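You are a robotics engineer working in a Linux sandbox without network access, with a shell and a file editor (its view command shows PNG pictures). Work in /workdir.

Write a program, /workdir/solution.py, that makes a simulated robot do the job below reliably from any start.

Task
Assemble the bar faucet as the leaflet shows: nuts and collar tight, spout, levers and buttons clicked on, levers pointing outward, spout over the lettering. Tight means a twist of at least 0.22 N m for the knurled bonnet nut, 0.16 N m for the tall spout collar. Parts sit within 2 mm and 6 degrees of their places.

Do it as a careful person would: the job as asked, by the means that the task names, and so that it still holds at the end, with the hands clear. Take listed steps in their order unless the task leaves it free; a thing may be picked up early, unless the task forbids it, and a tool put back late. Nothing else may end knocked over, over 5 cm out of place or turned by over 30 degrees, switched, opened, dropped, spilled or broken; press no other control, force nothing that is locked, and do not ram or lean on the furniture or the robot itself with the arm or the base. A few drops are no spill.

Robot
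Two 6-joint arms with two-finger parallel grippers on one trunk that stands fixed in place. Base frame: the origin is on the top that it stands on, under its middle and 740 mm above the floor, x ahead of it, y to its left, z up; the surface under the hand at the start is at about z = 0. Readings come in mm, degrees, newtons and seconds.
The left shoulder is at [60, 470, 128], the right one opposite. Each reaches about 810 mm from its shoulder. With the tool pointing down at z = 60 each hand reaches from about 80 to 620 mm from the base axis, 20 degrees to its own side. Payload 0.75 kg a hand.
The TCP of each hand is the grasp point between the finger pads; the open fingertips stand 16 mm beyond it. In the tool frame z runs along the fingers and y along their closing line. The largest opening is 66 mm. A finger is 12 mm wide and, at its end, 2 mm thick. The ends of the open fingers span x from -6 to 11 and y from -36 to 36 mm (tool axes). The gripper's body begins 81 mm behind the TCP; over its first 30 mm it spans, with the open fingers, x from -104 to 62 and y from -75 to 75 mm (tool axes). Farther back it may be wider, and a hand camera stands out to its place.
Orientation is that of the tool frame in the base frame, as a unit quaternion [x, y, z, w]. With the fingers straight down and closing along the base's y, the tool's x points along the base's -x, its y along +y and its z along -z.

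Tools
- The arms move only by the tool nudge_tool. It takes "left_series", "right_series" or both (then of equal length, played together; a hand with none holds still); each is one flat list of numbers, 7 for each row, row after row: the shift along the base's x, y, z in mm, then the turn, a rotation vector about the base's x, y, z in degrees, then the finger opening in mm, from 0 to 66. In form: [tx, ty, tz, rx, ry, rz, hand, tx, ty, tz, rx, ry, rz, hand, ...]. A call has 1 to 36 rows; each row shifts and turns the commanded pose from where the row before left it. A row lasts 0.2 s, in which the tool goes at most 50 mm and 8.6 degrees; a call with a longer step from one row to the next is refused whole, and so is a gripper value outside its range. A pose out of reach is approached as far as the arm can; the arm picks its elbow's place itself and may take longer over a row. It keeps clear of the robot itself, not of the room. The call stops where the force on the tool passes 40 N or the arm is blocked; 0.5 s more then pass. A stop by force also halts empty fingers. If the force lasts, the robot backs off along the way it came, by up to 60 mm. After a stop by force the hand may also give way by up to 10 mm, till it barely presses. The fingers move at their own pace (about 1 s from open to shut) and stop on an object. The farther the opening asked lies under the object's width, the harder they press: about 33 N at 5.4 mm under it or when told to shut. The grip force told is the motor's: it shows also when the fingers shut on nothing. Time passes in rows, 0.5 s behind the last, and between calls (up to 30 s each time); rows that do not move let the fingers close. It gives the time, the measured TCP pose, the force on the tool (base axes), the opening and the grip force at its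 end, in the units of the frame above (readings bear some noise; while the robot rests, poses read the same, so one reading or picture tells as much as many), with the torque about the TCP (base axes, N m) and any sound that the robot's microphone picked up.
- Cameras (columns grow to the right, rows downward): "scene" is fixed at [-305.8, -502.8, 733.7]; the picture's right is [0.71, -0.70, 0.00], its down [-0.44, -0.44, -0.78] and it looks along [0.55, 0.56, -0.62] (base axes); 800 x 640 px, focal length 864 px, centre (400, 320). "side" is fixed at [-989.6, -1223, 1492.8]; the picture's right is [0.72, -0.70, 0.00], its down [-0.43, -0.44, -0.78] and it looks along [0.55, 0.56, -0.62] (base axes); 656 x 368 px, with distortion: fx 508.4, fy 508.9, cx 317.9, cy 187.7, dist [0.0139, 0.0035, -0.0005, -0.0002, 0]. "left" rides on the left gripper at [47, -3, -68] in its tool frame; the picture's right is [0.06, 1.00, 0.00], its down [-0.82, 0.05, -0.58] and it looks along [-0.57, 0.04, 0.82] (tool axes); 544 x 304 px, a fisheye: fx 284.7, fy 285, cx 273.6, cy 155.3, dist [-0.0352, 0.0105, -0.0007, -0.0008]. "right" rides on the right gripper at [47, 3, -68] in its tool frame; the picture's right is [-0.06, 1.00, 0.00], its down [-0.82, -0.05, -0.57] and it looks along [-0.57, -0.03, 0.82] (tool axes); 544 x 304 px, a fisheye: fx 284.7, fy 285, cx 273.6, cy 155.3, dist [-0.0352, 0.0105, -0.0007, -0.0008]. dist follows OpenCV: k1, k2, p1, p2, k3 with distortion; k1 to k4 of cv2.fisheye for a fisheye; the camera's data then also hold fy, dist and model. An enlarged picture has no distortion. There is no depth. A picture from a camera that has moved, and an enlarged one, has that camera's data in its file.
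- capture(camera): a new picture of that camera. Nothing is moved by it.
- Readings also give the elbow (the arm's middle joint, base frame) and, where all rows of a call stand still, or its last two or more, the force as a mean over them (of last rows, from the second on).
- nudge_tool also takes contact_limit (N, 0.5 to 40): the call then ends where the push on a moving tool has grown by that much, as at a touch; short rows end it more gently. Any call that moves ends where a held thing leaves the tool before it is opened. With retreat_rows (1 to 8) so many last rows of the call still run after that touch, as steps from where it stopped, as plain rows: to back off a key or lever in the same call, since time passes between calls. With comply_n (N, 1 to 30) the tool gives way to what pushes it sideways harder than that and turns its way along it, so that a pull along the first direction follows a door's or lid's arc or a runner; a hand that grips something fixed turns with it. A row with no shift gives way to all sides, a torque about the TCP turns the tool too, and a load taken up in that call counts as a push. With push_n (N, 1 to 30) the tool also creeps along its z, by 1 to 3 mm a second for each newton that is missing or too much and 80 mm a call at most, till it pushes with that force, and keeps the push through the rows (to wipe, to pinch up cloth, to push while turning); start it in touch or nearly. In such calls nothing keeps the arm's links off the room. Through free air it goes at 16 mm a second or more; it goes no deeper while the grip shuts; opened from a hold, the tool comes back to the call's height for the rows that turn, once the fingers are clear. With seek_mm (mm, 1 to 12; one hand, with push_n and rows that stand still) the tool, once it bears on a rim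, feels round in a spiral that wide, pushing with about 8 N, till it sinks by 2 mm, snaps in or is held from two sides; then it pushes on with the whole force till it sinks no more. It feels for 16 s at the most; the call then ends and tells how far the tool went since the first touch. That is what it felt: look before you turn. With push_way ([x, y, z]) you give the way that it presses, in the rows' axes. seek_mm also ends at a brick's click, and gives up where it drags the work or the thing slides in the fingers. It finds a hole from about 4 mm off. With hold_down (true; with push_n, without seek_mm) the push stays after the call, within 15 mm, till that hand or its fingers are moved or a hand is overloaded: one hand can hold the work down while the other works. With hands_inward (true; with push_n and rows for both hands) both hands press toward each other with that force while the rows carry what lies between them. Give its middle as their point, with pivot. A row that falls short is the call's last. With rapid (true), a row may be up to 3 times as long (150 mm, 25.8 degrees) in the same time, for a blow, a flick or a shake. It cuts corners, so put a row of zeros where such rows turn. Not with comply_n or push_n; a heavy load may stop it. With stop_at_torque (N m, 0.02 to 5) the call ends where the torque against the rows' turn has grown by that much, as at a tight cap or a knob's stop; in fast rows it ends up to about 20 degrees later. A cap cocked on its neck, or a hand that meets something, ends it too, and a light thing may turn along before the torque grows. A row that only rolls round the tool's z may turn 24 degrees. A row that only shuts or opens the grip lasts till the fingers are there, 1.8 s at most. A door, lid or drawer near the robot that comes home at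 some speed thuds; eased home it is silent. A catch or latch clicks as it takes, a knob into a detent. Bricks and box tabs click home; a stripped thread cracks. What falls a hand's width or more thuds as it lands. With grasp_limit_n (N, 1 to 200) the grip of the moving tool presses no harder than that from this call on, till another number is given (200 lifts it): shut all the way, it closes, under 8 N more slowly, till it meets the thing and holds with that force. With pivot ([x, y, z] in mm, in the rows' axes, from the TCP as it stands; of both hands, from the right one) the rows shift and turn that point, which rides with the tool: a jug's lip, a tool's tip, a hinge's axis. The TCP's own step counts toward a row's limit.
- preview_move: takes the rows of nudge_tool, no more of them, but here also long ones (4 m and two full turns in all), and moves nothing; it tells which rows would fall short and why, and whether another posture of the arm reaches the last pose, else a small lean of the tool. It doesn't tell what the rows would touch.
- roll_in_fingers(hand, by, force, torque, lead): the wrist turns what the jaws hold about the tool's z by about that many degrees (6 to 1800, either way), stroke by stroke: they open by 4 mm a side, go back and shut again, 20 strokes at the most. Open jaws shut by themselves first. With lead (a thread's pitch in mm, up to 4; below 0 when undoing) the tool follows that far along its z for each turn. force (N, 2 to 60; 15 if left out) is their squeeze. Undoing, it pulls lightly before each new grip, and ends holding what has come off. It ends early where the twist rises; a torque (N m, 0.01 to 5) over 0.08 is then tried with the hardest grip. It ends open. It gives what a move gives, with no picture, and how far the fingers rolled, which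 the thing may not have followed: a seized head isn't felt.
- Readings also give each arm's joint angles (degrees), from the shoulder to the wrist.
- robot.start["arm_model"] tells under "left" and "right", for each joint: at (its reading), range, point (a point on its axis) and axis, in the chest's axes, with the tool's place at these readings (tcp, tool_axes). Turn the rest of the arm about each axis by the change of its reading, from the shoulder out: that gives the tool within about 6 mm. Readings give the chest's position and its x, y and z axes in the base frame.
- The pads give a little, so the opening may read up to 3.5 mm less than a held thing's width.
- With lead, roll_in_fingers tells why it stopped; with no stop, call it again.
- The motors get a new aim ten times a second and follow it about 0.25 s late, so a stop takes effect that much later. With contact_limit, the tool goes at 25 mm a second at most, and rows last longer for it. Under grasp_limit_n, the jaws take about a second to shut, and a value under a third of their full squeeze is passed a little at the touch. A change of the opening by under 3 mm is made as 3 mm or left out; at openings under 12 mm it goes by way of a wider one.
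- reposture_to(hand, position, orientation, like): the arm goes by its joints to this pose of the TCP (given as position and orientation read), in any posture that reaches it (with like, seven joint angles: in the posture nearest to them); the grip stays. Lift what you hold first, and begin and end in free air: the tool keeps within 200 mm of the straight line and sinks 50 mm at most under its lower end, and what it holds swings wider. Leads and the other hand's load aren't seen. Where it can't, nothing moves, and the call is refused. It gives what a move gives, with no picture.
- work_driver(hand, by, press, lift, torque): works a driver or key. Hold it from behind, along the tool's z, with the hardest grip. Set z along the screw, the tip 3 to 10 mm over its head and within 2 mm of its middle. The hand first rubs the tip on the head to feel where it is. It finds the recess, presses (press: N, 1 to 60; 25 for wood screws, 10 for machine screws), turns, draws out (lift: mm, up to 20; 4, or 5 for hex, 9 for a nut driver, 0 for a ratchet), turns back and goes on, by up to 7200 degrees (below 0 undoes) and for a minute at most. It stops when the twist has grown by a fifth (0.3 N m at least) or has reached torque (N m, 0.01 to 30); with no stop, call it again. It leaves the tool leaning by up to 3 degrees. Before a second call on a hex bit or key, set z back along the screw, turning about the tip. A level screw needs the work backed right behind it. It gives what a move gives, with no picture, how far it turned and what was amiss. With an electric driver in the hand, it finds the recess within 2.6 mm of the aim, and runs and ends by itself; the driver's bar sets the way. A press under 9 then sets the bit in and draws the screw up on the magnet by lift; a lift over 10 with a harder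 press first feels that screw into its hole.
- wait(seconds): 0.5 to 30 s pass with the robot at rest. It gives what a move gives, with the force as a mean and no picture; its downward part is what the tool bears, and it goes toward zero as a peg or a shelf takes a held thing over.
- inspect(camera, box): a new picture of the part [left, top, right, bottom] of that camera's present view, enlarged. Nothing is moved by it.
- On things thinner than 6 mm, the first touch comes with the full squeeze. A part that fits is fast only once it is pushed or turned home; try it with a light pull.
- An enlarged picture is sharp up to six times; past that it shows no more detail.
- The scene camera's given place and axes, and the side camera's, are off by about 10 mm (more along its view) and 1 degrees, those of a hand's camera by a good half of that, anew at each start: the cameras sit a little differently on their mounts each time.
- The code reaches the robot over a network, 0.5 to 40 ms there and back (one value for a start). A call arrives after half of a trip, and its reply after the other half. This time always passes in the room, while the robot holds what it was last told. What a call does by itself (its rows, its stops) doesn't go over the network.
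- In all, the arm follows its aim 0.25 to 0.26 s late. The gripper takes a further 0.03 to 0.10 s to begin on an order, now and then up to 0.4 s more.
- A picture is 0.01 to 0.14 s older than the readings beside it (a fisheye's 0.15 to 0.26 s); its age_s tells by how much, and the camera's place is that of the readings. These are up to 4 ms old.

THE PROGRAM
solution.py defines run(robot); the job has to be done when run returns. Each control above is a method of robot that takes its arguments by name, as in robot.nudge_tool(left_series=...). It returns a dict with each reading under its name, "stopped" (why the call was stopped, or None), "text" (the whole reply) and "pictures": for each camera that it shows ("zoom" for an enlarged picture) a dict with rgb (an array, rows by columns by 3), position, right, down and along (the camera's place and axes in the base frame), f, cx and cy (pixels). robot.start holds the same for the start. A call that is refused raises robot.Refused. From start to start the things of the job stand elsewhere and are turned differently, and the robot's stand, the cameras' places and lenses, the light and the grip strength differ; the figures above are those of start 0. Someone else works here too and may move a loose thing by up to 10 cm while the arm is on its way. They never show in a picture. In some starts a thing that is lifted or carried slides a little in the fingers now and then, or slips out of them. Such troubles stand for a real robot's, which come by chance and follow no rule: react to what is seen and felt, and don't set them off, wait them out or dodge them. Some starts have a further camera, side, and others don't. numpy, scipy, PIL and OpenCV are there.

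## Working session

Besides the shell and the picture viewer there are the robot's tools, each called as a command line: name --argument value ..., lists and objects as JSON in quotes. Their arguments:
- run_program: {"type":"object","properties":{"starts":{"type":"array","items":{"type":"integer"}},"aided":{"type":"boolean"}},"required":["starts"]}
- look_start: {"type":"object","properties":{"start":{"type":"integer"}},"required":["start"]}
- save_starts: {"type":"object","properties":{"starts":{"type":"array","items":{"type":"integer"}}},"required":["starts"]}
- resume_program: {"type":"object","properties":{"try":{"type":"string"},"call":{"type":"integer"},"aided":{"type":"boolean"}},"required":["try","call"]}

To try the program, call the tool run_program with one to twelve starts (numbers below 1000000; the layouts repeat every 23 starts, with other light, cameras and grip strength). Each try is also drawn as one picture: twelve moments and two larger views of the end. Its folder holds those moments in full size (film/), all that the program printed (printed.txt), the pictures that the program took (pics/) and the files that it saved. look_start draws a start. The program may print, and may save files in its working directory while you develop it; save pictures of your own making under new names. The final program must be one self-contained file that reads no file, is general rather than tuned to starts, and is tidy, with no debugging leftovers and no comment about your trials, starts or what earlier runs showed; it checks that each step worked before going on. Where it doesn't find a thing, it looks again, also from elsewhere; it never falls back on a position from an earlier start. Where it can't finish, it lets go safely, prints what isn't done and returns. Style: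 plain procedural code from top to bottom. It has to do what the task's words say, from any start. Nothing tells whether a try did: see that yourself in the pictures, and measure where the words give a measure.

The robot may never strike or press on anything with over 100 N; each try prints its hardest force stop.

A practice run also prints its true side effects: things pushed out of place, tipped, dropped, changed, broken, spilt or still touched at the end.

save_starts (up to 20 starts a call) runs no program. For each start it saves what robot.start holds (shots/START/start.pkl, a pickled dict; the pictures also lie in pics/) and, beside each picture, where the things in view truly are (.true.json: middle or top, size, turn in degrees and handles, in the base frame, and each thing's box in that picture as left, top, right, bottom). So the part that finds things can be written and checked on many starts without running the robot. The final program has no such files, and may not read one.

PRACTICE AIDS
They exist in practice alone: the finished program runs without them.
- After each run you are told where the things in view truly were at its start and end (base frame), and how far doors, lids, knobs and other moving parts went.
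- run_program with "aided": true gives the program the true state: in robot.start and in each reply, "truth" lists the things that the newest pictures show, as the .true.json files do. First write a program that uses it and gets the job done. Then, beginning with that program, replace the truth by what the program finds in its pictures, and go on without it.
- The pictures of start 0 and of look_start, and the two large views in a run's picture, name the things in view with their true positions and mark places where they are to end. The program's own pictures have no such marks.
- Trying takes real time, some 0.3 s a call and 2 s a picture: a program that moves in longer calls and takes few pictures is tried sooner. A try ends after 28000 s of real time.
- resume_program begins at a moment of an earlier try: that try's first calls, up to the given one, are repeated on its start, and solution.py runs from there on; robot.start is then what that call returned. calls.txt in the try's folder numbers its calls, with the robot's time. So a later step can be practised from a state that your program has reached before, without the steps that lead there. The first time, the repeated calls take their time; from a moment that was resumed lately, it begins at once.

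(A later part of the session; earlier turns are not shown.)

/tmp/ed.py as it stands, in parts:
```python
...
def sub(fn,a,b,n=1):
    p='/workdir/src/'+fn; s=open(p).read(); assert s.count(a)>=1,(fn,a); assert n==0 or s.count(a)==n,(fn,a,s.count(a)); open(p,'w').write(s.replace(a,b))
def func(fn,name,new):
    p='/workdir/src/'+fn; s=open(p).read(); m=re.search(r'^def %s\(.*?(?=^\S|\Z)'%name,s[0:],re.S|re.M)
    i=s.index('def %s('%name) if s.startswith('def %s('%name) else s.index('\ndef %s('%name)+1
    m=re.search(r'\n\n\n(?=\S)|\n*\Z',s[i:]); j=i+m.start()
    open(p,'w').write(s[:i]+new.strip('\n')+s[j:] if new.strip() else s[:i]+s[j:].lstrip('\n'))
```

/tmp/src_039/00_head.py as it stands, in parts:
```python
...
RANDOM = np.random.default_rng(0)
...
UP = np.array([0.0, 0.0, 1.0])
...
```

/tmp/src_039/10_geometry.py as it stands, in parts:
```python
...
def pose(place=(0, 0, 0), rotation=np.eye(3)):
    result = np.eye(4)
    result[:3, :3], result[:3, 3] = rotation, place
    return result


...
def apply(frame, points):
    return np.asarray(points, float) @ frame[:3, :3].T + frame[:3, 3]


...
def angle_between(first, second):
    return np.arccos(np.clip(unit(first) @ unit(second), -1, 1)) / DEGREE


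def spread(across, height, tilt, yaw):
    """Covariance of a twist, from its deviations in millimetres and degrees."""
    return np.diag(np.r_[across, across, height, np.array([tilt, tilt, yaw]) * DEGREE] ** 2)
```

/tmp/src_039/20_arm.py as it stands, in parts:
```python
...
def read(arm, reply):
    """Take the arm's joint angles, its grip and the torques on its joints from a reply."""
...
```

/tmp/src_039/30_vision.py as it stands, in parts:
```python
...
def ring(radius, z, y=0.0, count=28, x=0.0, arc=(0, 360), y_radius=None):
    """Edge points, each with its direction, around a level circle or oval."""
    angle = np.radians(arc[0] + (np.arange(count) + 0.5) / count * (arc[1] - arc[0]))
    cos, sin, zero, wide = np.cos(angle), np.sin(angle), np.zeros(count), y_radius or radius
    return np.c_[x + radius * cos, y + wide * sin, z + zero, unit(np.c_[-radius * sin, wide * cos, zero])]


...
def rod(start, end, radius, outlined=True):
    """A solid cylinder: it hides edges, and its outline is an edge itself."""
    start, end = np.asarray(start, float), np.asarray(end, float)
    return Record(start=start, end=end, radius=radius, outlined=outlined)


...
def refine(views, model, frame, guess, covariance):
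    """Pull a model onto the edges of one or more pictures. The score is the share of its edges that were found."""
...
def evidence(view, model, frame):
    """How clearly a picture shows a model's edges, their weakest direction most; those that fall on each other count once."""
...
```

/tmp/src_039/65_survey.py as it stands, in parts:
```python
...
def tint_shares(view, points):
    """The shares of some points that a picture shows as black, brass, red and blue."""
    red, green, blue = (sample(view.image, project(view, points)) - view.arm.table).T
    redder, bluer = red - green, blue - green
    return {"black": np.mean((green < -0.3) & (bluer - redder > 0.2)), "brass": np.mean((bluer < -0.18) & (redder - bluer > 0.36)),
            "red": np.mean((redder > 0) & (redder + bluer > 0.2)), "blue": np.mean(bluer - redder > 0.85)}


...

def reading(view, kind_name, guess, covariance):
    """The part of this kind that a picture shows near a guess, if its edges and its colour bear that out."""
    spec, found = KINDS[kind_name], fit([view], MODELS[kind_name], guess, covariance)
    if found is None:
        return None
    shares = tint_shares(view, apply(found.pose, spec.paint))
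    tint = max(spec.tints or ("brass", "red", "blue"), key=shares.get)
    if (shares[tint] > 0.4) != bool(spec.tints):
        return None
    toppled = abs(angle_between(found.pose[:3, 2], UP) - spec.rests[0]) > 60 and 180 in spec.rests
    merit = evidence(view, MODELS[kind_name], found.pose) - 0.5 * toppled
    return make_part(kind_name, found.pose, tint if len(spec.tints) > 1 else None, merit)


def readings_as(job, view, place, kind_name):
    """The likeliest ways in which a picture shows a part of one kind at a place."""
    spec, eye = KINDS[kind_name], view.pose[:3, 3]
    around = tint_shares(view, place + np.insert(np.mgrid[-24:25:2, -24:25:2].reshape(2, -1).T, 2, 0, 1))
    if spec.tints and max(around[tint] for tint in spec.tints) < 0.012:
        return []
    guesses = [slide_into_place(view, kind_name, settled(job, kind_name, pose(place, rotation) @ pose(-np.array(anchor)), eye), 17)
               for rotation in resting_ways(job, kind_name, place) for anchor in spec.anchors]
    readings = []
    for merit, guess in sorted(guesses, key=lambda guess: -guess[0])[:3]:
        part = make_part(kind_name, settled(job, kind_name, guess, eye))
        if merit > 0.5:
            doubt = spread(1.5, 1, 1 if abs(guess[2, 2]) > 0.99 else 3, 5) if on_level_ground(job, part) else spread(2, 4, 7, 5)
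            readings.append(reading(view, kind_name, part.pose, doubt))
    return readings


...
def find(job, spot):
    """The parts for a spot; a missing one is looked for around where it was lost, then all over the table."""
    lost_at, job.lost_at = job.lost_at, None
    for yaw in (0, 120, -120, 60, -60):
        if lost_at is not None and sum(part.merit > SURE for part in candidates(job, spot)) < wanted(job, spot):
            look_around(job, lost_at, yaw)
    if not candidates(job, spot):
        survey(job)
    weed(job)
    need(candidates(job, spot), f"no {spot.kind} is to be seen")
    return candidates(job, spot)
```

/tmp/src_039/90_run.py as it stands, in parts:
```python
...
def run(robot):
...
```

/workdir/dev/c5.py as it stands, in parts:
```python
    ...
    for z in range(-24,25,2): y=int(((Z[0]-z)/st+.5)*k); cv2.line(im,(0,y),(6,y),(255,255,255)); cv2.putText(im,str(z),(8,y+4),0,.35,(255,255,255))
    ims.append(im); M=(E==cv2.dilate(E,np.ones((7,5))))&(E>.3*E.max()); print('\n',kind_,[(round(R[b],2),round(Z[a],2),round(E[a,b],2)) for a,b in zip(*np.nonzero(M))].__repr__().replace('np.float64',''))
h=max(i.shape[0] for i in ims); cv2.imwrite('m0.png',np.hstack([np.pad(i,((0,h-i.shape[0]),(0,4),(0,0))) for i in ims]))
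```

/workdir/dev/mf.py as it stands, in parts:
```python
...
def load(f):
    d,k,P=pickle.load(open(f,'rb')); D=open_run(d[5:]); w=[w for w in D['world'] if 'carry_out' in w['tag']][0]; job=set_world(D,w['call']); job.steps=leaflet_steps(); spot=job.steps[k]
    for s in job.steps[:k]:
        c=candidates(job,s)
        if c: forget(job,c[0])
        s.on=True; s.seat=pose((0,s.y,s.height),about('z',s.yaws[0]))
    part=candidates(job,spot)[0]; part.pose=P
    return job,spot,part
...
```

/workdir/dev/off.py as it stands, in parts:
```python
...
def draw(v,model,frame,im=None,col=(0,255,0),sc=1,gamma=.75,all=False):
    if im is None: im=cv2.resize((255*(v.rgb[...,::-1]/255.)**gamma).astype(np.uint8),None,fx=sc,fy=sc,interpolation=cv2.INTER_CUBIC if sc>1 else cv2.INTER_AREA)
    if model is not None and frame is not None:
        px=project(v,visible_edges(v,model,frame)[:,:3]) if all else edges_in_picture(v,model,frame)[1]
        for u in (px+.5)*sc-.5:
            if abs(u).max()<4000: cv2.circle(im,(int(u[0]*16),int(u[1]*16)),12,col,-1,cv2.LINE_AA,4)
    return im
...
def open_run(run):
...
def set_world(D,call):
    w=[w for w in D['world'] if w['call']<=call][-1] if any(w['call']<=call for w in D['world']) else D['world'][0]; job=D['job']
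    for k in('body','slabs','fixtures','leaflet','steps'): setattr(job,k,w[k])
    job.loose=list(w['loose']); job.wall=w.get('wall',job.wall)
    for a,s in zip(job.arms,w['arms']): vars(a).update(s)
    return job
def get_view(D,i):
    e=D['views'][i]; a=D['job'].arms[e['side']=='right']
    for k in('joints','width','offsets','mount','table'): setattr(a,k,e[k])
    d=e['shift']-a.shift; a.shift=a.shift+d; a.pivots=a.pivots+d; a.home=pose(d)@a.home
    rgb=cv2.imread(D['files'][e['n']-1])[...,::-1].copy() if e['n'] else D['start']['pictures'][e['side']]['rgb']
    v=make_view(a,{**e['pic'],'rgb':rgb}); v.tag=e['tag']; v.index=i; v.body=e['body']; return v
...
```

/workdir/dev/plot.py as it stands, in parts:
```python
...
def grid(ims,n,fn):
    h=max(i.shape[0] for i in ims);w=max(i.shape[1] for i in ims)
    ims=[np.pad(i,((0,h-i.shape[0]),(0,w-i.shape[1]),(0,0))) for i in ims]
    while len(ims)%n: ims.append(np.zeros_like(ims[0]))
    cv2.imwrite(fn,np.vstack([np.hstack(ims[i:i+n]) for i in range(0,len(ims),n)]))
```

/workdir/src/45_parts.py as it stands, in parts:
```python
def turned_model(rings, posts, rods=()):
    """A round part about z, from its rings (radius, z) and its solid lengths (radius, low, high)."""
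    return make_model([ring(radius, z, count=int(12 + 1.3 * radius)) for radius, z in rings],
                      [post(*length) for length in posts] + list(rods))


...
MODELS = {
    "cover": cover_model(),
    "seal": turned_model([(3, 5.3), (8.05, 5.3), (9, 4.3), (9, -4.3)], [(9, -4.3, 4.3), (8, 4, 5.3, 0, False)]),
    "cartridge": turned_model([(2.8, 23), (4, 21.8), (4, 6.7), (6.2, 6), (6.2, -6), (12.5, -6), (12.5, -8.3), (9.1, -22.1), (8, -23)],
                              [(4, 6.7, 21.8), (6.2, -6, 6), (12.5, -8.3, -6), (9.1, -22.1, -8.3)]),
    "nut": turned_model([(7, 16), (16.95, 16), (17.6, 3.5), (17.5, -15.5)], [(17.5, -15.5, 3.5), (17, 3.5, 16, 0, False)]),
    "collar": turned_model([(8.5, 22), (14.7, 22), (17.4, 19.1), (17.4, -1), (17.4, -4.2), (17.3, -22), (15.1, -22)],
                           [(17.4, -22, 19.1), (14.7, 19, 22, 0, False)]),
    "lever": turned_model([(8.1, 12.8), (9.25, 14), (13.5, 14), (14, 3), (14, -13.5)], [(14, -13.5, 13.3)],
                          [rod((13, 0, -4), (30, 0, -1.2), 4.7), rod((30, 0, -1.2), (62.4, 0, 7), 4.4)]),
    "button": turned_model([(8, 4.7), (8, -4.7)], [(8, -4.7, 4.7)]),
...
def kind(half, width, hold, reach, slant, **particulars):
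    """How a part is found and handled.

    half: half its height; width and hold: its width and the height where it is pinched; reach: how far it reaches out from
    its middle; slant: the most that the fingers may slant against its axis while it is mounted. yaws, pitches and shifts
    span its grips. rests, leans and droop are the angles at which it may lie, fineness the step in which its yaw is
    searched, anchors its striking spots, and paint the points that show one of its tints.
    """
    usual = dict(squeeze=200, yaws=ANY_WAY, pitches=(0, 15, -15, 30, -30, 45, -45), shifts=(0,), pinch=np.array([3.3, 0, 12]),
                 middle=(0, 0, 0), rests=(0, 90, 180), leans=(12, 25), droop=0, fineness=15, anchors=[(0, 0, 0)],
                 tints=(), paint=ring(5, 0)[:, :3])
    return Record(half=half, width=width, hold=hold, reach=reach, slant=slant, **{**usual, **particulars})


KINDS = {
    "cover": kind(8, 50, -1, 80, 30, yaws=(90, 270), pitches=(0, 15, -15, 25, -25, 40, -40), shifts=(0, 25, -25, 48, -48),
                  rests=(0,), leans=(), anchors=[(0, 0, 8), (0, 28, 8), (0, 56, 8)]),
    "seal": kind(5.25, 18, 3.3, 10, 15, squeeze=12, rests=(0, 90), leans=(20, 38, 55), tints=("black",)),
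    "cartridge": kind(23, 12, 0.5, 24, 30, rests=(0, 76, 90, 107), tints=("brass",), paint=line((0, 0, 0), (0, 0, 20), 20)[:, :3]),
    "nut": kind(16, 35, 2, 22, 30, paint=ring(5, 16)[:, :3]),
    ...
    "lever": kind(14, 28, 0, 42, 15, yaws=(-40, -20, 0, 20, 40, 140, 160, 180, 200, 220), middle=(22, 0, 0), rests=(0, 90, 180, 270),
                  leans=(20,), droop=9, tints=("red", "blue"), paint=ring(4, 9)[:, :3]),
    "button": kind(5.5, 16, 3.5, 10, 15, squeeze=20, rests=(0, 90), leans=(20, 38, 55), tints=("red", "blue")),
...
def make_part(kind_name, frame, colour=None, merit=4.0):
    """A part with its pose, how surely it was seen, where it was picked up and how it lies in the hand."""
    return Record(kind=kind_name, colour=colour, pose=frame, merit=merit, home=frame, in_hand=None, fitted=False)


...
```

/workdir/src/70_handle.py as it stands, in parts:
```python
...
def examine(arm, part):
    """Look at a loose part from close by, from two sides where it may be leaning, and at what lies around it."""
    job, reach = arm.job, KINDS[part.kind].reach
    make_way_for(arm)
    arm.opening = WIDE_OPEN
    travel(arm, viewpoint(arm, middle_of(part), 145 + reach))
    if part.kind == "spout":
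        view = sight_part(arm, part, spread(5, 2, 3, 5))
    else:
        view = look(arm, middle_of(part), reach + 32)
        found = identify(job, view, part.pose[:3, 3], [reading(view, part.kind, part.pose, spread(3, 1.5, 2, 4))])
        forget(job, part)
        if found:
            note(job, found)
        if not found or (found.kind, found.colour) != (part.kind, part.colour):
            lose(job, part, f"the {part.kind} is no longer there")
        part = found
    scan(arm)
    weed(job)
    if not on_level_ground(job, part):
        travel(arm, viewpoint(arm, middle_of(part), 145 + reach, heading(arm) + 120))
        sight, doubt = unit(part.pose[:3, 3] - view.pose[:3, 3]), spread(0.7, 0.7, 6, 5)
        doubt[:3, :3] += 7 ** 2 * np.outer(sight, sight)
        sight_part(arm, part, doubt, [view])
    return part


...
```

```bash
cd /workdir && cat > dev/pfit.py <<'E'
# coordinate descent of a part's profile on gathered views
exec(open('dev/off.py').read())
name=sys.argv[1]; pos,neg=pickle.load(open('/tmp/gather.pkl','rb')); rng=np.random.default_rng(0)
items=[p for p in pos if p[4]==name]; odd=[p for p in items if angle_between(p[5][:3,2],UP)>60 and name!='collar']; 
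items=[items[i] for i in rng.permutation(len(items))[:30]]+odd; items.sort(key=lambda p:p[0]); views=[]; last=None
for p in items:
    if p[0]!=last: D=open_run(p[0]); last=p[0]
    set_world(D,D['views'][p[1]]['call']); views.append([get_view(D,p[1]),p[5]])
if name=='lever':
    D=open_run('039_start22')
    for i in (279,283,289,312,313,314):
        set_world(D,D['views'][i]['call']); views.append([get_view(D,i),max((f['found'] for f in D['fits'] if f['views'][-1]==i and f.get('name')==name and f['found']),key=lambda f:f.score).pose])
S={'lever':(dict(r1=8.1,z1=12.8,r2=9.25,r3=13.5,r4=14,z4=10,z5=3,r6=14,z6=-13.5,za=-4,xb=30,zb=-1.2,xc=62.4,zc=7,ra=4.7,rb=4.4),
   lambda q:turned_model([(q.r1,q.z1),(q.r2,14),(q.r3,14),(q.r4,q.z4),(q.r4,q.z5),(q.r6,q.z6)],[(q.r4,q.z6,13.3)],[rod((13,0,q.za),(q.xb,0,q.zb),q.ra),rod((q.xb,0,q.zb),(q.xc,0,q.zc),q.rb)])),
   'collar':(dict(r1=8.5,r2=14.7,r3=17.4,z3=19.1,z4=-1,z5=-4.2,r6=17.3,z6=-22,r7=15.1),
   lambda q:turned_model([(q.r1,22),(q.r2,22),(q.r3,q.z3),(q.r3,q.z4),(q.r3,q.z5),(q.r6,q.z6),(q.r7,q.z6)],[(q.r3,q.z6,q.z3),(q.r2,q.z3,22,0,False)])),
   'seal':(dict(r1=3,r2=8.05,r3=9,z3=4.3,z4=-4.3),lambda q:turned_model([(q.r1,5.3),(q.r2,5.3),(q.r3,q.z3),(q.r3,q.z4)],[(q.r3,q.z4,q.z3),(8,4,5.3,0,False)])),
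   'button':(dict(r1=8,z1=4.7,z2=-4.7),lambda q:turned_model([(q.r1,q.z1),(q.r1,q.z2)],[(q.r1,q.z2,q.z1)])),
   'nut':(dict(r1=7,r2=16.95,r3=17.6,z3=3.5,r4=17.5,z4=-15.5),lambda q:turned_model([(q.r1,16),(q.r2,16),(q.r3,q.z3),(q.r4,q.z4)],[(q.r4,q.z4,q.z3),(17,q.z3,16,0,False)])),
}
p,mk=S[name]
def ev(m): return np.array([evidence(v,m,refine([v],m,P,P,spread(1.5,1,1.5,3)).pose) for v,P in views])
e=ev(MODELS[name]); print('now',e.mean().round(3),np.sort(e)[:6],e[30:])
best=ev(mk(Record(**p))).mean(); print('start',best)
for step in (.6,.3,.3):
    for k in p:
        for d in (step,-step):
            q={**p,k:p[k]+d*(.5 if k[0]=='r' else 3 if k[0]=='x' else 1)}; s=ev(mk(Record(**q))).mean()
            if s>best+.004: best,p=s,q; break
    print(round(best,3),{k:round(v,2) for k,v in p.items()},flush=True)
e=ev(mk(Record(**p))); print(np.sort(e)[:6],e[30:])
E
(python dev/pfit.py lever > /tmp/p1.txt 2>&1; python dev/pfit.py seal >> /tmp/p1.txt 2>&1) & (python dev/pfit.py collar; python dev/pfit.py nut; python dev/pfit.py button) > /tmp/p2.txt 2>&1; wait; cat /tmp/p1.txt /tmp/p2.txt
```

```text
now 3.345 [2.37 2.37 2.39 2.4  2.4  2.42] [2.39 2.75 2.9  2.37 2.4  2.4  2.61 2.56 2.67]
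start 3.3495738722276074
3.519 {'r1': 8.1, 'z1': 12.8, 'r2': 8.95, 'r3': 13.5, 'r4': 14, 'z4': 10, 'z5': 3, 'r6': 14, 'z6': -13.5, 'za': -4, 'xb': 28.2, 'zb': -1.2, 'xc': 60.6, 'zc': 7, 'ra': 4.7, 'rb': 4.4}
3.72 {'r1': 8.1, 'z1': 12.8, 'r2': 9.1, 'r3': 13.65, 'r4': 14, 'z4': 9.7, 'z5': 2.7, 'r6': 14, 'z6': -13.5, 'za': -4, 'xb': 28.2, 'zb': -0.9, 'xc': 61.5, 'zc': 7, 'ra': 4.7, 'rb': 4.25}
3.794 {'r1': 8.1, 'z1': 12.8, 'r2': 9.1, 'r3': 13.65, 'r4': 14, 'z4': 9.4, 'z5': 2.7, 'r6': 14, 'z6': -13.8, 'za': -4, 'xb': 29.1, 'zb': -0.9, 'xc': 61.5, 'zc': 7, 'ra': 4.55, 'rb': 4.25}
[2.4  2.45 2.65 2.85 2.89 2.91] [2.65 3.66 3.53 3.04 3.07 2.4  3.45 2.97 2.85]
now 2.74 [1.86 2.2  2.21 2.3  2.35 2.36] []
start 2.7402443698510655
2.74 {'r1': 3, 'r2': 8.05, 'r3': 9, 'z3': 4.3, 'z4': -4.3}
2.826 {'r1': 2.85, 'r2': 8.05, 'r3': 9, 'z3': 4.3, 'z4': -4.6}
2.842 {'r1': 2.85, 'r2': 8.05, 'r3': 9, 'z3': 4.0, 'z4': -4.6}
[1.99 2.17 2.18 2.25 2.31 2.45] []
now 2.87 [2.01 2.12 2.23 2.3  2.37 2.42] []
start 2.8702194197999162
2.987 {'r1': 8.8, 'r2': 14.4, 'r3': 17.4, 'z3': 19.1, 'z4': -1, 'z5': -4.2, 'r6': 17.3, 'z6': -22, 'r7': 15.1}
3.046 {'r1': 8.95, 'r2': 14.25, 'r3': 17.4, 'z3': 19.1, 'z4': -1, 'z5': -4.2, 'r6': 17.15, 'z6': -22, 'r7': 15.1}
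3.067 {'r1': 9.1, 'r2': 14.25, 'r3': 17.4, 'z3': 19.1, 'z4': -1, 'z5': -4.2, 'r6': 17.15, 'z6': -22, 'r7': 15.1}
[2.3  2.33 2.54 2.58 2.59 2.63] []
now 3.944 [2.38 2.45 3.12 3.12 3.14 3.24] [3.7  4.08]
start 3.94375704852304
3.944 {'r1': 7, 'r2': 16.95, 'r3': 17.6, 'z3': 3.5, 'r4': 17.5, 'z4': -15.5}
4.188 {'r1': 6.85, 'r2': 16.8, 'r3': 17.6, 'z3': 3.5, 'r4': 17.5, 'z4': -15.8}
4.188 {'r1': 6.85, 'r2': 16.8, 'r3': 17.6, 'z3': 3.5, 'r4': 17.5, 'z4': -15.8}
[2.5  2.67 3.65 3.68 3.75 3.75] [4.22 4.27]
now 2.463 [2.08 2.19 2.19 2.23 2.25 2.3 ] []
start 2.463280459434558
2.463 {'r1': 8, 'z1': 4.7, 'z2': -4.7}
2.463 {'r1': 8, 'z1': 4.7, 'z2': -4.7}
2.463 {'r1': 8, 'z1': 4.7, 'z2': -4.7}
[2.08 2.19 2.19 2.23 2.25 2.3 ] []
```

```bash
cd /workdir && python - <<'E'
exec(open('dev/ed.py').read())
sub('45_parts.py',"""[(3, 5.3), (8.05, 5.3), (9, 4.3), (9, -4.3)], [(9, -4.3, 4.3), (8, 4, 5.3, 0, False)]""","""[(2.9, 5.3), (8.05, 5.3), (9, 4.2), (9, -4.5)], [(9, -4.5, 4.2), (8, 4, 5.3, 0, False)]""")
sub('45_parts.py',"""[(7, 16), (16.95, 16), (17.6, 3.5), (17.5, -15.5)], [(17.5, -15.5, 3.5), (17, 3.5, 16, 0, False)]""","""[(6.9, 16), (16.8, 16), (17.6, 3.5), (17.5, -15.8)], [(17.5, -15.8, 3.5), (16.9, 3.5, 16, 0, False)]""")
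sub('45_parts.py',"""[(8.5, 22), (14.7, 22), (17.4, 19.1), (17.4, -1), (17.4, -4.2), (17.3, -22), (15.1, -22)],
                           [(17.4, -22, 19.1), (14.7, 19, 22, 0, False)]""","""[(9, 22), (14.3, 22), (17.4, 19.1), (17.4, -1), (17.4, -4.2), (17.2, -22), (15.1, -22)],
                           [(17.4, -22, 19.1), (14.3, 19, 22, 0, False)]""")
sub('45_parts.py',"""[(8.1, 12.8), (9.25, 14), (13.5, 14), (14, 3), (14, -13.5)], [(14, -13.5, 13.3)],
                          [rod((13, 0, -4), (30, 0, -1.2), 4.7), rod((30, 0, -1.2), (62.4, 0, 7), 4.4)]""","""[(8.1, 12.8), (9.1, 14), (13.6, 14), (14, 9.4), (14, 2.7), (14, -13.8)], [(14, -13.8, 13.3)],
                          [rod((13, 0, -4), (29, 0, -1), 4.6), rod((29, 0, -1), (61.5, 0, 7), 4.3)]""")
sub('45_parts.py',"""tints=("red", "blue"), paint=ring(4, 9)[:, :3]),""","""tints=("red", "blue"), paint=np.vstack([ring(4, 9), ring(14, 6)])[:, :3], painted=0.2),""")
sub('45_parts.py',"tints=(), paint=ring(5, 0)[:, :3])","tints=(), paint=ring(5, 0)[:, :3], painted=0.4)")
sub('45_parts.py',"and paint the points that show one of its tints.","and paint the points of which the share painted shows one of its tints.")
sub('65_survey.py',"(shares[tint] > 0.4)","(shares[tint] > spec.painted)")
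func('65_survey.py','identify','''
def identify(job, view, place, expected=None):
    """The part that a picture shows at a place, or None. The spout is looked for only when it is missing."""
    names = [name for name in KINDS if name != "spout" or not any(part.kind == name for part in job.loose)]
    readings = [found for name in names for found in readings_as(job, view, place, name)]
    again = expected and reading(view, expected.kind, expected.pose, spread(3, 1.5, 2, 4))
    best = max(filter(None, [again, *readings]), key=lambda found: found.merit, default=None)
    return best if best and best.merit > (1.4 if again and best.kind == again.kind else 1.7) else None
''')
sub('70_handle.py',"identify(job, view, part.pose[:3, 3], [reading(view, part.kind, part.pose, spread(3, 1.5, 2, 4))])","identify(job, view, part.pose[:3, 3], part)")
sub('65_survey.py',"    for yaw in (0, 120, -120, 60, -60):\n        if lost_at","    for yaw in RANDOM.uniform(-45, 45) + np.array([0, 120, -120, 60, -60]):\n        if lost_at")
E
cat > dev/idt.py <<'E'
exec(open('dev/off.py').read())
pos,neg=pickle.load(open('/tmp/gather.pkl','rb')); half=int(sys.argv[1]); rng=np.random.default_rng(1)
runs=sorted({p[0] for p in pos})[half::2]; out=[]
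for r in runs:
    D=open_run(r)
    for p in [p for p in pos if p[0]==r and (rng.random()<.55 or p[6]<2.3)]+[p for p in neg if p[0]==r and (rng.random()<.3 or 'examine' in p[3])]:
        job=set_world(D,D['views'][p[1]]['call']); v=get_view(D,p[1])
        if not any(q.kind=='spout' for q in job.loose): job.loose.append(make_part('spout',pose()))
        f=identify(job,v,p[2] if len(p)<5 or 'examine' not in p[3] else p[5][:3,3])
        out.append((p,f))
        if len(p)>4:
            if not f or f.kind!=p[4] or np.linalg.norm(f.pose[:3,3]-p[5][:3,3])>5 or angle_between(f.pose[:3,2],p[5][:3,2])>12: print('POS',p[0],p[1],p[3][-14:],p[4],p[5][:3,3],'%.0f'%angle_between(p[5][:3,2],UP),p[6],'->',f and (f.kind,f.pose[:3,3],round(angle_between(f.pose[:3,2],UP)),round(f.merit,1)),flush=True)
        elif f: print('NEG',p[0],p[1],p[3][-14:],f.kind,f.pose[:3,3],round(angle_between(f.pose[:3,2],UP)),round(f.merit,1),flush=True)
pickle.dump(out,open('/tmp/idt%d.pkl'%half,'wb')); print(len(out))
E
timeout 575 python dev/idt.py 0 > /tmp/i0.txt 2>&1 & timeout 575 python dev/idt.py 1 > /tmp/i1.txt 2>&1; wait; cat /tmp/i0.txt /tmp/i1.txt | sed 's/array//; s/np.float64//g'
```

```text
POS 037_start23 47 :survey/scan cartridge [148.71 -23.7   23.2 ] 0 2.5 -> None
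POS 039_start12 235 :fetch/examine collar [ 244.   -413.57   19.09] 90 2.4 -> None
POS 038_start50 235 :fetch/examine collar [ 236.5  -378.98   18.27] 90 2.7 -> None
```

```bash
cd /workdir && cat > dev/id3.py <<'E'
exec(open('dev/off.py').read())
pos,neg=pickle.load(open('/tmp/gather.pkl','rb')); ims=[]
for r,i in (('037_start23',47),('039_start12',235),('038_start50',235)):
    D=open_run(r); p=[p for p in pos if p[:2]==(r,i)][0]; job=set_world(D,D['views'][i]['call']); v=get_view(D,i)
    for t in range(3): print(r,p[2],[f and (f.pose[:3,3].round(),round(angle_between(f.pose[:3,2],UP)),round(f.merit,1)) for f in readings_as(job,v,p[2],p[4])])
    f=reading(v,p[4],p[5],spread(3,1.5,2,4)); print('  again',f and f.merit, tint_shares(v,apply(p[5],KINDS[p[4]].paint)))
    ims.append(draw(v,MODELS[p[4]],p[5]))
grid(ims,3,'m0.png')
E
python dev/id3.py | sed 's/array//g; s/np.float64//g'
```

```text
037_start23 [150. -28.  18.] [None, None, None]
037_start23 [150. -28.  18.] [None, None, None]
037_start23 [150. -28.  18.] [None, None, None]
  again 2.7428015415092357 {'black': (0.0), 'brass': (1.0), 'red': (0.0), 'blue': (0.0)}
039_start12 [ 242.6 -415.1   18. ] [(([ 244., -414.,   19.]), 90, (2.4)), (([ 259., -425.,   17.]), 88, (-0.8)), (([ 258., -424.,   17.]), 89, (-0.7))]
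039_start12 [ 242.6 -415.1   18. ] [(([ 244., -414.,   19.]), 90, (2.5)), (([ 258., -423.,   18.]), 89, (-1.0)), (([ 260., -424.,   18.]), 90, (-0.8))]
039_start12 [ 242.6 -415.1   18. ] [(([ 244., -414.,   19.]), 90, (2.5)), (([ 259., -423.,   17.]), 93, (-1.0)), (([ 260., -423.,   17.]), 88, (-0.6))]
  again 2.681603300469551 {'black': (0.5714285714285714), 'brass': (0.0), 'red': (0.0), 'blue': (0.0)}
038_start50 [ 236.4 -379.4   18. ] [(([ 237., -379.,   18.]), 90, (2.8)), (([ 232., -379.,   18.]), 91, (0.2)), (([ 220., -385.,   18.]), 91, (-0.7))]
038_start50 [ 236.4 -379.4   18. ] [(([ 236., -375.,   18.]), 90, (0.9)), (([ 232., -379.,   18.]), 91, (0.1)), (([ 220., -385.,   18.]), 90, (-0.7))]
038_start50 [ 236.4 -379.4   18. ] [(([ 236., -373.,   17.]), 90, (1.2)), (([ 232., -379.,   18.]), 91, (0.2)), (([ 220., -385.,   17.]), 91, (-0.8))]
  again 2.912828525647797 {'black': (0.2857142857142857), 'brass': (0.0), 'red': (0.0), 'blue': (0.0)}
```

View /workdir/m0.png

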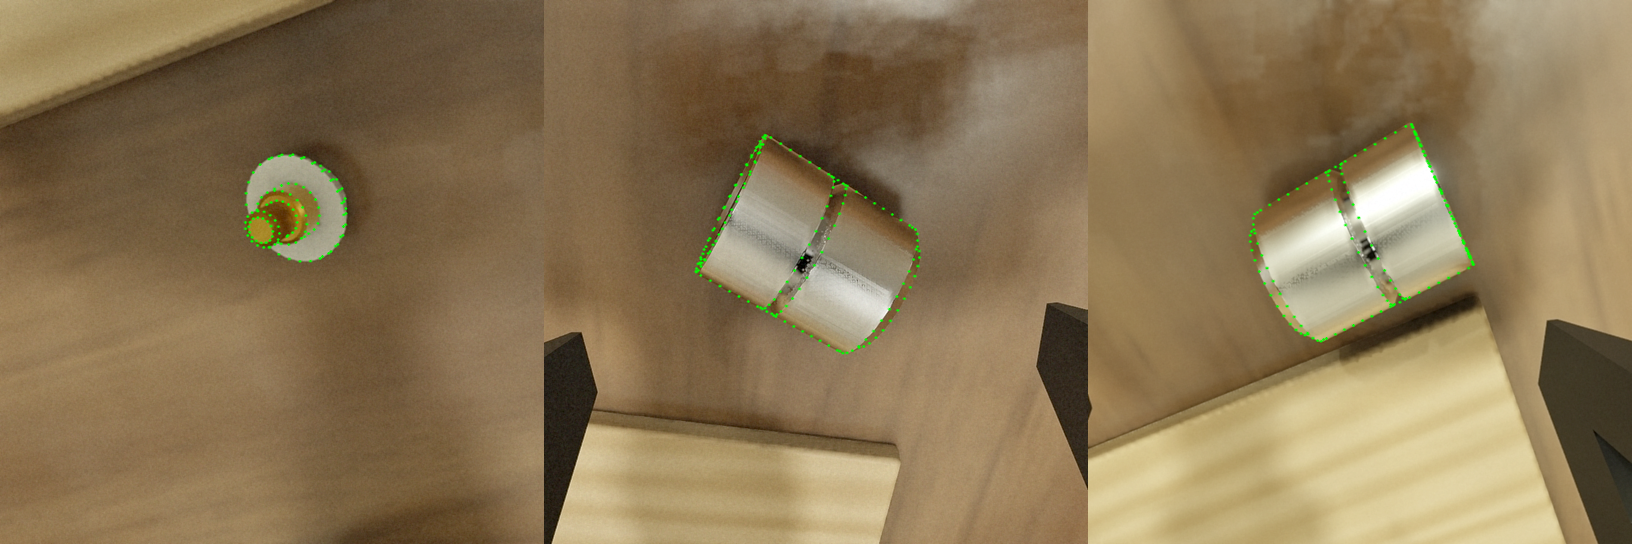

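```bash
cd /workdir && python - <<'E'
exec(open('dev/ed.py').read())
sub('65_survey.py','''def reading(view''','''def toppled(kind_name, frame):
    return abs(angle_between(frame[:3, 2], UP) - KINDS[kind_name].rests[0]) > 60


def reading(view''')
sub('65_survey.py','''    toppled = abs(angle_between(found.pose[:3, 2], UP) - spec.rests[0]) > 60 and 180 in spec.rests
    merit = evidence(view, MODELS[kind_name], found.pose) - 0.5 * toppled
''','''    merit = evidence(view, MODELS[kind_name], found.pose) - 0.5 * (180 in spec.rests and toppled(kind_name, found.pose))
''')
sub('65_survey.py','''    readings = []
    for merit, guess in sorted(guesses, key=lambda guess: -guess[0])[:3]:
''','''    guesses.sort(key=lambda guess: -guess[0])
    readings = []
    for merit, guess in guesses[:3] + [guess for guess in guesses[3:] if not toppled(kind_name, guess[1])][:1]:
''')
E
grep -n "!!" runs/039_start19/log.txt | cut -c1-220; grep -n -B6 -A3 "out of reach" runs/039_start13/log.txt | cut -c1-170; grep -n -B8 -A3 "tight route" runs/039_start20/log.txt | cut -c1-170; cat dev/fm.py
```

```text
484:#662 v320     !! stopped in row 24 (left hand): the torque grew by the amount asked
559:#786 v349     !! stopped in row 18 (right hand): the torque grew by the amount asked
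633:#902 v377     !! stopped in row 15 (left hand): the torque grew by the amount asked
678:#960 v393     !! heard: snap
738:#1040 v414     !! heard: snap | stopped in row 6 (right hand): the force on the tool passed its limit at 40 N (the readings are from after the stop)
875:#1249 v533     !! heard: snap
922:#1293 v551     !! heard: snap
965:#1348 v567      !! heard: snap
320-#448 v218    lift left
321-#450 v219      fit cartridge 0.55 n49 moved [-0.2 -1.6  1.4 -1.   0.   0.1]
322-#450 v219     -> sight_held True [ 0.7 -0.2 10.9] z [ 7.2  0.  -6.9] cpu 0.2
323-#450 v219    set_down left [170.   0.  22.] tilt 0 yaw 0
324-#453 v220      fit cartridge 0.67 n49 moved [ 0.   0.   0.5 -0.6  0.1  0.1]
325-#453 v220     -> sight_held True [ 1.  -0.2 10.5] z [ 7.1  0.  -7. ] cpu 0.2
326:#469 v220     !! left hand out of reach, approached as far as the arm can: row 1 (row 1: the arm can't take that pose from this posture; short by 0.0 mm and 3.0 degre
327-#470 v220    -> find 1 cpu 0.0
328-#470 v220    -> plan_for plan right cost 14 slant 0 place False cpu 3.1
329-#470 v220    examine right ( cartridge [170.4   0.   22. ] tilt 0 yaw 0 m2.2)
518-#706 v273    -> plan_for plan right cost 43 slant 15 place False cpu 1.2
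519-#706 v273    examine right (blue lever [ 330.3 -380.9   13.4] tilt 1 yaw -88 m4.3)
520-#709 v274     -> identify at [ 330.3 -380.9] (blue lever [ 329.5 -377.7   13.4] tilt 0 yaw -89 m3.8) cpu 1.2
521-#711 v276      -> identify at [ 296. -368.] None cpu 1.4
522-#713 v277      fit lever 0.57 n119 moved [ 1.   0.  -1.   0.1 -0.   0.5]
523-#713 v277    -> examine (blue lever [ 330.5 -377.3   11.6] tilt 1 yaw -88 m3.8) cpu 3.3
524-#713 v277    -> plan_for plan right cost 48 slant 15 place False cpu 0.3
525-#713 v277    take_hold right (blue lever [ 330.5 -377.3   11.6] tilt 1 yaw -88 m3.8) grip [ 4.8 -4.1 13.2] sl15 open 48
526:#713 v277     tight route 22 3 9
527-#716 v278      fit lever 0.58 n107 moved [ 0.4  0.3  1.6 -0.2  0.5  0.6]
528-#720 v279      fit lever 0.58 n106 moved [ 0.1  0.3 -0.3 -0.3 -0.4  1.3]
529-#724 v279    -> take_hold w 27.1 tq [-0.2 -1.1  1.5 -0.  -0.3 -0. ] cpu 1.1
530-#724 v279    lift right
531-#726 v280      fit lever 0.70 n71 moved [-0.  -0.1 -0.4 -0.1 -0.5 -0.3]
532-#726 v280     -> sight_held True [ 2.6  0.1 14.6] z [ 2.5 -0.1 -9.7] cpu 0.2
533-#726 v280   put_on right <lever -1>
534-#726 v280     bring_over right <lever -1>
535:#726 v280      tight route 7 1 25
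536-#730 v281       fit asm 0.58 n393 moved [-0.6 -0.7 -0.   0.2  0.1  0. ]
537-#730 v281      -> sight_body [314.5   6.8  71.8] tilt 0 yaw 2 cpu 0.1
538-#731 v282       fit lever 0.69 n71 moved [-0.   0.1  0.1  0.3  0.2 -0.4]
exec(open('dev/off.py').read())
D=open_run(sys.argv[1]); s=sys.argv[4]
for m in D['move']:
    if int(sys.argv[2])<=m['call']<=int(sys.argv[3]):
        r=m['reply']; print(m['call'],m['tag'][-22:],np.array(r[s+'_position']),'F',np.array(r[s+'_ft_force']).round(0),'J',np.array(r[s+'_joint angles'])[JOINTS].round(0),r['stopped'] and r['stopped'][:30])
```

```bash
cd /workdir && sed -n 725,745p runs/039_start19/log.txt | cut -c1-170; python dev/fm.py 039_start19 1030 1043 right; echo; python dev/fm.py 039_start13 451 471 left; cat > dev/ph.py <<'E'
exec(open('dev/off.py').read())
import re,collections
T=collections.defaultdict(list)
for d in sorted(glob.glob('runs/03[789]_*')):
    D=open_run(d[5:]); run=[]
    for m in D['move']+[dict(tag='')]:
        if 'press_home' in m['tag']: run.append(m)
        elif run:
            s='left' if 'left_series' in run[0]['args'] else 'right'
            T[run[0]['tag'][:4]].append((len(run)-1,max(round(np.linalg.norm(m['reply'][s+'_ft_force'])) for m in run),d[-2:])); run=[]
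for k in T: print(k,collections.Counter(x[0] for x in T[k]),sorted(T[k],key=lambda x:-x[1])[:8])
E
python dev/ph.py
```

```text
#1017 v411      -> sight_held True [ 2.3  0.  10.3] z [  0.   0. -10.] cpu 0.2
#1020 v411    -> bring_over [ -0.5 -51.   46.5] tilt 1 yaw -90 cpu 0.8
#1023 v411    -> sink True [ -0.2 -50.8  30.5] tilt 0 yaw -90 w 27.0 tq [-0.  -2.4 -3.8  0.   0.6  0. ] cpu 0.0
#1023 v411    leave_on right <lever -1>
#1025 v411   check  <lever -1> right
#1026 v412     fit asm 0.57 n337 moved [-0.1  0.2  0.5  0.3  0.   0.1]
#1026 v412    -> sight_body [317.6  15.7  72.5] tilt 0 yaw 3 cpu 0.1
#1027 v413     fit asm 0.62 n115 moved [-0.   0.2  1.8 -0.2  0.4 -0.6]
#1027 v413    -> check_part [  0.  -50.6  30.8] tilt 0 yaw -91 cpu 0.1
#1027 v413   click_on  <lever -1>
#1027 v413    stand_over  <lever -1> [ 3.5  0.  15. ] 39 0
#1029 v414      fit asm 0.61 n470 moved [ 0.3  0.4 -0.8 -0.3  0.  -0. ]
#1029 v414     -> sight_body [317.8  16.1  71.7] tilt 0 yaw 3 cpu 0.1
#1040 v414     !! heard: snap | stopped in row 6 (right hand): the force on the tool passed its limit at 40 N (the readings are from after the stop)
#1041 v414    -> press_home True tip [  0.2 -50.3  39.3] cpu 0.0
#1043 v414   check  <lever -1> right
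#1044 v415     fit asm 0.56 n699 moved [-0.1 -0.3  0.   0.1 -0.1  0. ]
#1044 v415    -> sight_body [317.8  15.7  71.7] tilt 0 yaw 3 cpu 0.1
#1045 v416     fit asm 0.60 n107 moved [ 0.1 -0.2  0.9 -0.2 -0.1 -0.8]
#1045 v416    -> check_part [  0.1 -51.   29.9] tilt 0 yaw -91 cpu 0.1
#1045 v416  carry_out  <button 1>
1030 -1:click_on/stand_over [308.4 -28.7 145.9] F [6. 7. 7.] J [59. 30. 62.  4. 86. -1.] None
1031 -1:click_on/stand_over [309.2 -29.4 134. ] F [5. 9. 6.] J [59. 30. 64.  4. 84. -1.] None
1032 -1:click_on/stand_over [310.  -29.4 129.8] F [4. 8. 7.] J [59. 30. 65.  4. 83. -1.] None
1033 -1:click_on/stand_over [310.  -29.5 129.8] F [-6. -8.  0.] J [59. 30. 65.  4. 83. -1.] None
1034 -1:click_on/stand_over [310.1 -29.5 129.7] F [-1.  0.  7.] J [59. 30. 65.  4. 83. -1.] None
1035 -1:click_on/stand_over [310.2 -29.4 129.6] F [ 8. 16. 17.] J [59. 30. 65.  4. 83. -1.] None
1036 -1:click_on/stand_over [310.2 -29.5 129.6] F [ 3.  8. 10.] J [59. 30. 65.  4. 83. -1.] None
1037 -1:click_on/stand_over [311.3 -28.9 129.6] F [-13. -21.  -6.] J [59. 30. 65.  4. 83. -1.] None
1038 -1:click_on/press_home [311.3 -28.8 129.2] F [ 9. 14. 24.] J [59. 30. 65.  4. 83. -1.] None
1039 -1:click_on/press_home [311.1 -28.8 129.4] F [-10. -16.  11.] J [59. 31. 64.  4. 84. -1.] None
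1040 -1:click_on/press_home [310.3 -29.1 128.6] F [-1. -2. -1.] J [59. 30. 65.  4. 83. -1.] stopped in row 6 (right hand):
1041 -1:click_on/press_home [310.4 -29.  128.7] F [-1. -2. -1.] J [59. 30. 65.  4. 83. -1.] None
1042 e-1:carry_out/click_on [310.7 -29.1 186.8] F [-14. -22. -10.] J [59. 31. 53.  4. 95. -1.] None
1043 e-1:carry_out/click_on [310.8 -29.  186.7] F [-4. -7. -1.] J [59. 31. 53.  4. 95. -1.] None

451 cart-1:fetch/set_down [172.9   8.3  53.2] F [-0. -3.  2.] J [ 70.  13. 123.  94.  14.  72.] None
452 cart-1:fetch/set_down [173.2   8.3  53. ] F [ 1. -2.  3.] J [ 70.  13. 123.  95.  14.  74.] None
454 cart-1:fetch/set_down [170.2   8.4  43.1] F [-1. 11.  5.] J [ 71.  15. 123.  96.  13.  73.] None
455 cart-1:fetch/set_down [170.4   8.6  39.4] F [-5. 11.  5.] J [ 71.  15. 122.  96.  13.  72.] None
456 cart-1:fetch/set_down [173.2   8.2  37.7] F [-5. 11.  5.] J [ 71.  16. 122.  97.  13.  71.] None
457 cart-1:fetch/set_down [170.2   6.3  38.6] F [ 2. -4.  2.] J [ 71.  16. 122.  99.  13.  69.] None
458 cart-1:fetch/set_down [172.6   8.   37.9] F [-1. -2.  2.] J [ 70.  16. 122.  98.  14.  70.] None
459 cart-1:fetch/set_down [171.7   8.6  30. ] F [1. 1. 2.] J [ 71.  17. 123. 102.  14.  66.] None
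460 cart-1:fetch/set_down [172.3   6.6  29.7] F [ 0. -2.  6.] J [ 71.  17. 123. 108.  14.  60.] None
461 cart-1:fetch/set_down [171.9   6.9  29.7] F [ 1. -1.  4.] J [ 71.  17. 123. 107.  14.  61.] None
462 cart-1:fetch/set_down [171.1   8.   29.8] F [1. 2. 7.] J [ 71.  17. 123. 104.  14.  64.] None
463 cart-1:fetch/set_down [171.1   7.3  29.8] F [-0. -3.  9.] J [ 71.  17. 123. 106.  14.  62.] None
464 cart-1:fetch/set_down [171.1   7.4  29.8] F [-1.  3.  8.] J [ 71.  17. 123. 105.  14.  63.] None
465 cart-1:fetch/set_down [171.3   7.3  29.7] F [-4.  4. 10.] J [ 71.  17. 123. 106.  14.  62.] None
466 cart-1:fetch/set_down [171.7   6.7  29.8] F [-2.  2. 10.] J [ 71.  17. 123. 107.  14.  61.] None
467 cart-1:fetch/set_down [171.9   6.8  29.7] F [-2.  1. 13.] J [ 71.  17. 123. 107.  14.  61.] None
468 cart-1:fetch/set_down [171.8   8.   29.7] F [-1.  0. 10.] J [ 71.  17. 123. 104.  14.  64.] None
469 cart-1:fetch/set_down [171.5   8.3  29.6] F [-0.  4.  0.] J [ 71.  17. 123. 103.  14.  65.] None
470 cart-1:fetch/set_down [167.4  18.1  71.3] F [ 1.  1. -6.] J [ 70.   9. 123.  76.  15.  92.] None
471 cart-1:fetch/examine [265.2 261.5 256.2] F [-7.  9. -9.] J [ 46. -13.  99.  -1.  93.  48.] None
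leve Counter({2: 25, 3: 12, 1: 10, 4: 1}) [(4, 36, '22'), (2, 34, '27'), (3, 34, '16'), (3, 33, '10'), (1, 31, '29'), (3, 30, '21'), (2, 29, '26'), (3, 29, '25')]
butt Counter({1: 44, 0: 4}) [(1, 32, '10'), (1, 30, '27'), (1, 30, '25'), (1, 28, '13'), (1, 27, '27'), (1, 27, '50'), (1, 25, '21'), (1, 24, '23')]
spou Counter({1: 24}) [(1, 23, '26'), (1, 23, '28'), (1, 22, '11'), (1, 22, 't9'), (1, 21, '24'), (1, 21, '29'), (1, 21, '17'), (1, 20, '14')]
```

```bash
cd /workdir && grep -n -B32 -A22 "heard: pop" runs/037_start11/log.txt | grep -v " fit " | cut -c1-170; grep -c "take_again" runs/03[789]*/log.txt | grep -v ":0"
```

```text
709-#935 v346    examine right ( spout [ 425.7 -306.4   54. ] tilt 2 yaw -1 minf)
711-#939 v349      -> identify at [ 460. -336.] None cpu 1.1
712-#940 v350      -> identify at [ 410. -326.] None cpu 1.1
713-#941 v351      -> identify at [ 396. -284.] None cpu 1.0
715-#943 v352    -> examine ( spout [ 424.8 -305.2   55.2] tilt 4 yaw 0 minf) cpu 4.1
716-#943 v352    -> plan_for plan right cost 63 slant 48 place False cpu 0.3
717-#943 v352    take_hold right ( spout [ 424.8 -305.2   55.2] tilt 4 yaw 0 minf) [ -0.  -11.1  23.6] tilt 132 yaw 90
720-#954 v354    -> take_hold w 12.8 tq [-0.8 -1.6  1.8  0.   0.2  0.1] cpu 1.0
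721-#954 v354    lift right
722-#955 v354     -> sight_held False [-9.4  0.  24.7] z [ 7.4 -0.  -6.7] cpu 0.0
723-#955 v354   put_on right <spout 0>
724-#955 v354     bring_over right <spout 0>
726-#957 v355      -> sight_body [317.5  22.4  72.4] tilt 0 yaw 4 cpu 0.1
731-#961 v357      -> watch_spout True [-13.2   0.8  22.8] z [ 7.9 -0.1 -6.1] at [-1.7 -1.2 81.7] tilt 5 yaw 6 cpu 2.6
735-#967 v359      -> watch_spout True [-14.4   0.7  23.2] z [ 7.9 -0.  -6.1] at [-1.7 -1.8 79.9] tilt 0 yaw -1 cpu 0.9
736-#970 v359    -> bring_over [-1.6 -1.2 73. ] tilt 2 yaw -1 cpu 4.0
737-#978 v359    -> sink True [ 1.2 -1.5 24.8] tilt 0 yaw -0 w 12.6 tq [-2.7 -1.7  0.4  0.  -0.1 -0.1] cpu 0.0
738-#978 v359    leave_on right <spout 0>
739-#979 v359      !! heard: snap
740-#980 v359     -> press_home True tip [ 1.4  2.4 42.5] cpu 0.0
741:#982 v359     !! heard: pop
742-#982 v359   check  <spout 0> right
744-#985 v360    -> sight_body [316.   23.7  71.7] tilt 0 yaw 4 cpu 0.2
746-#986 v361    -> check_part [-0.4  0.  27.6] tilt 2 yaw 3 cpu 0.1
747-#986 v361  finish 
748-#986 v361   free_hand left
749-#987 v361   free_hand right
```

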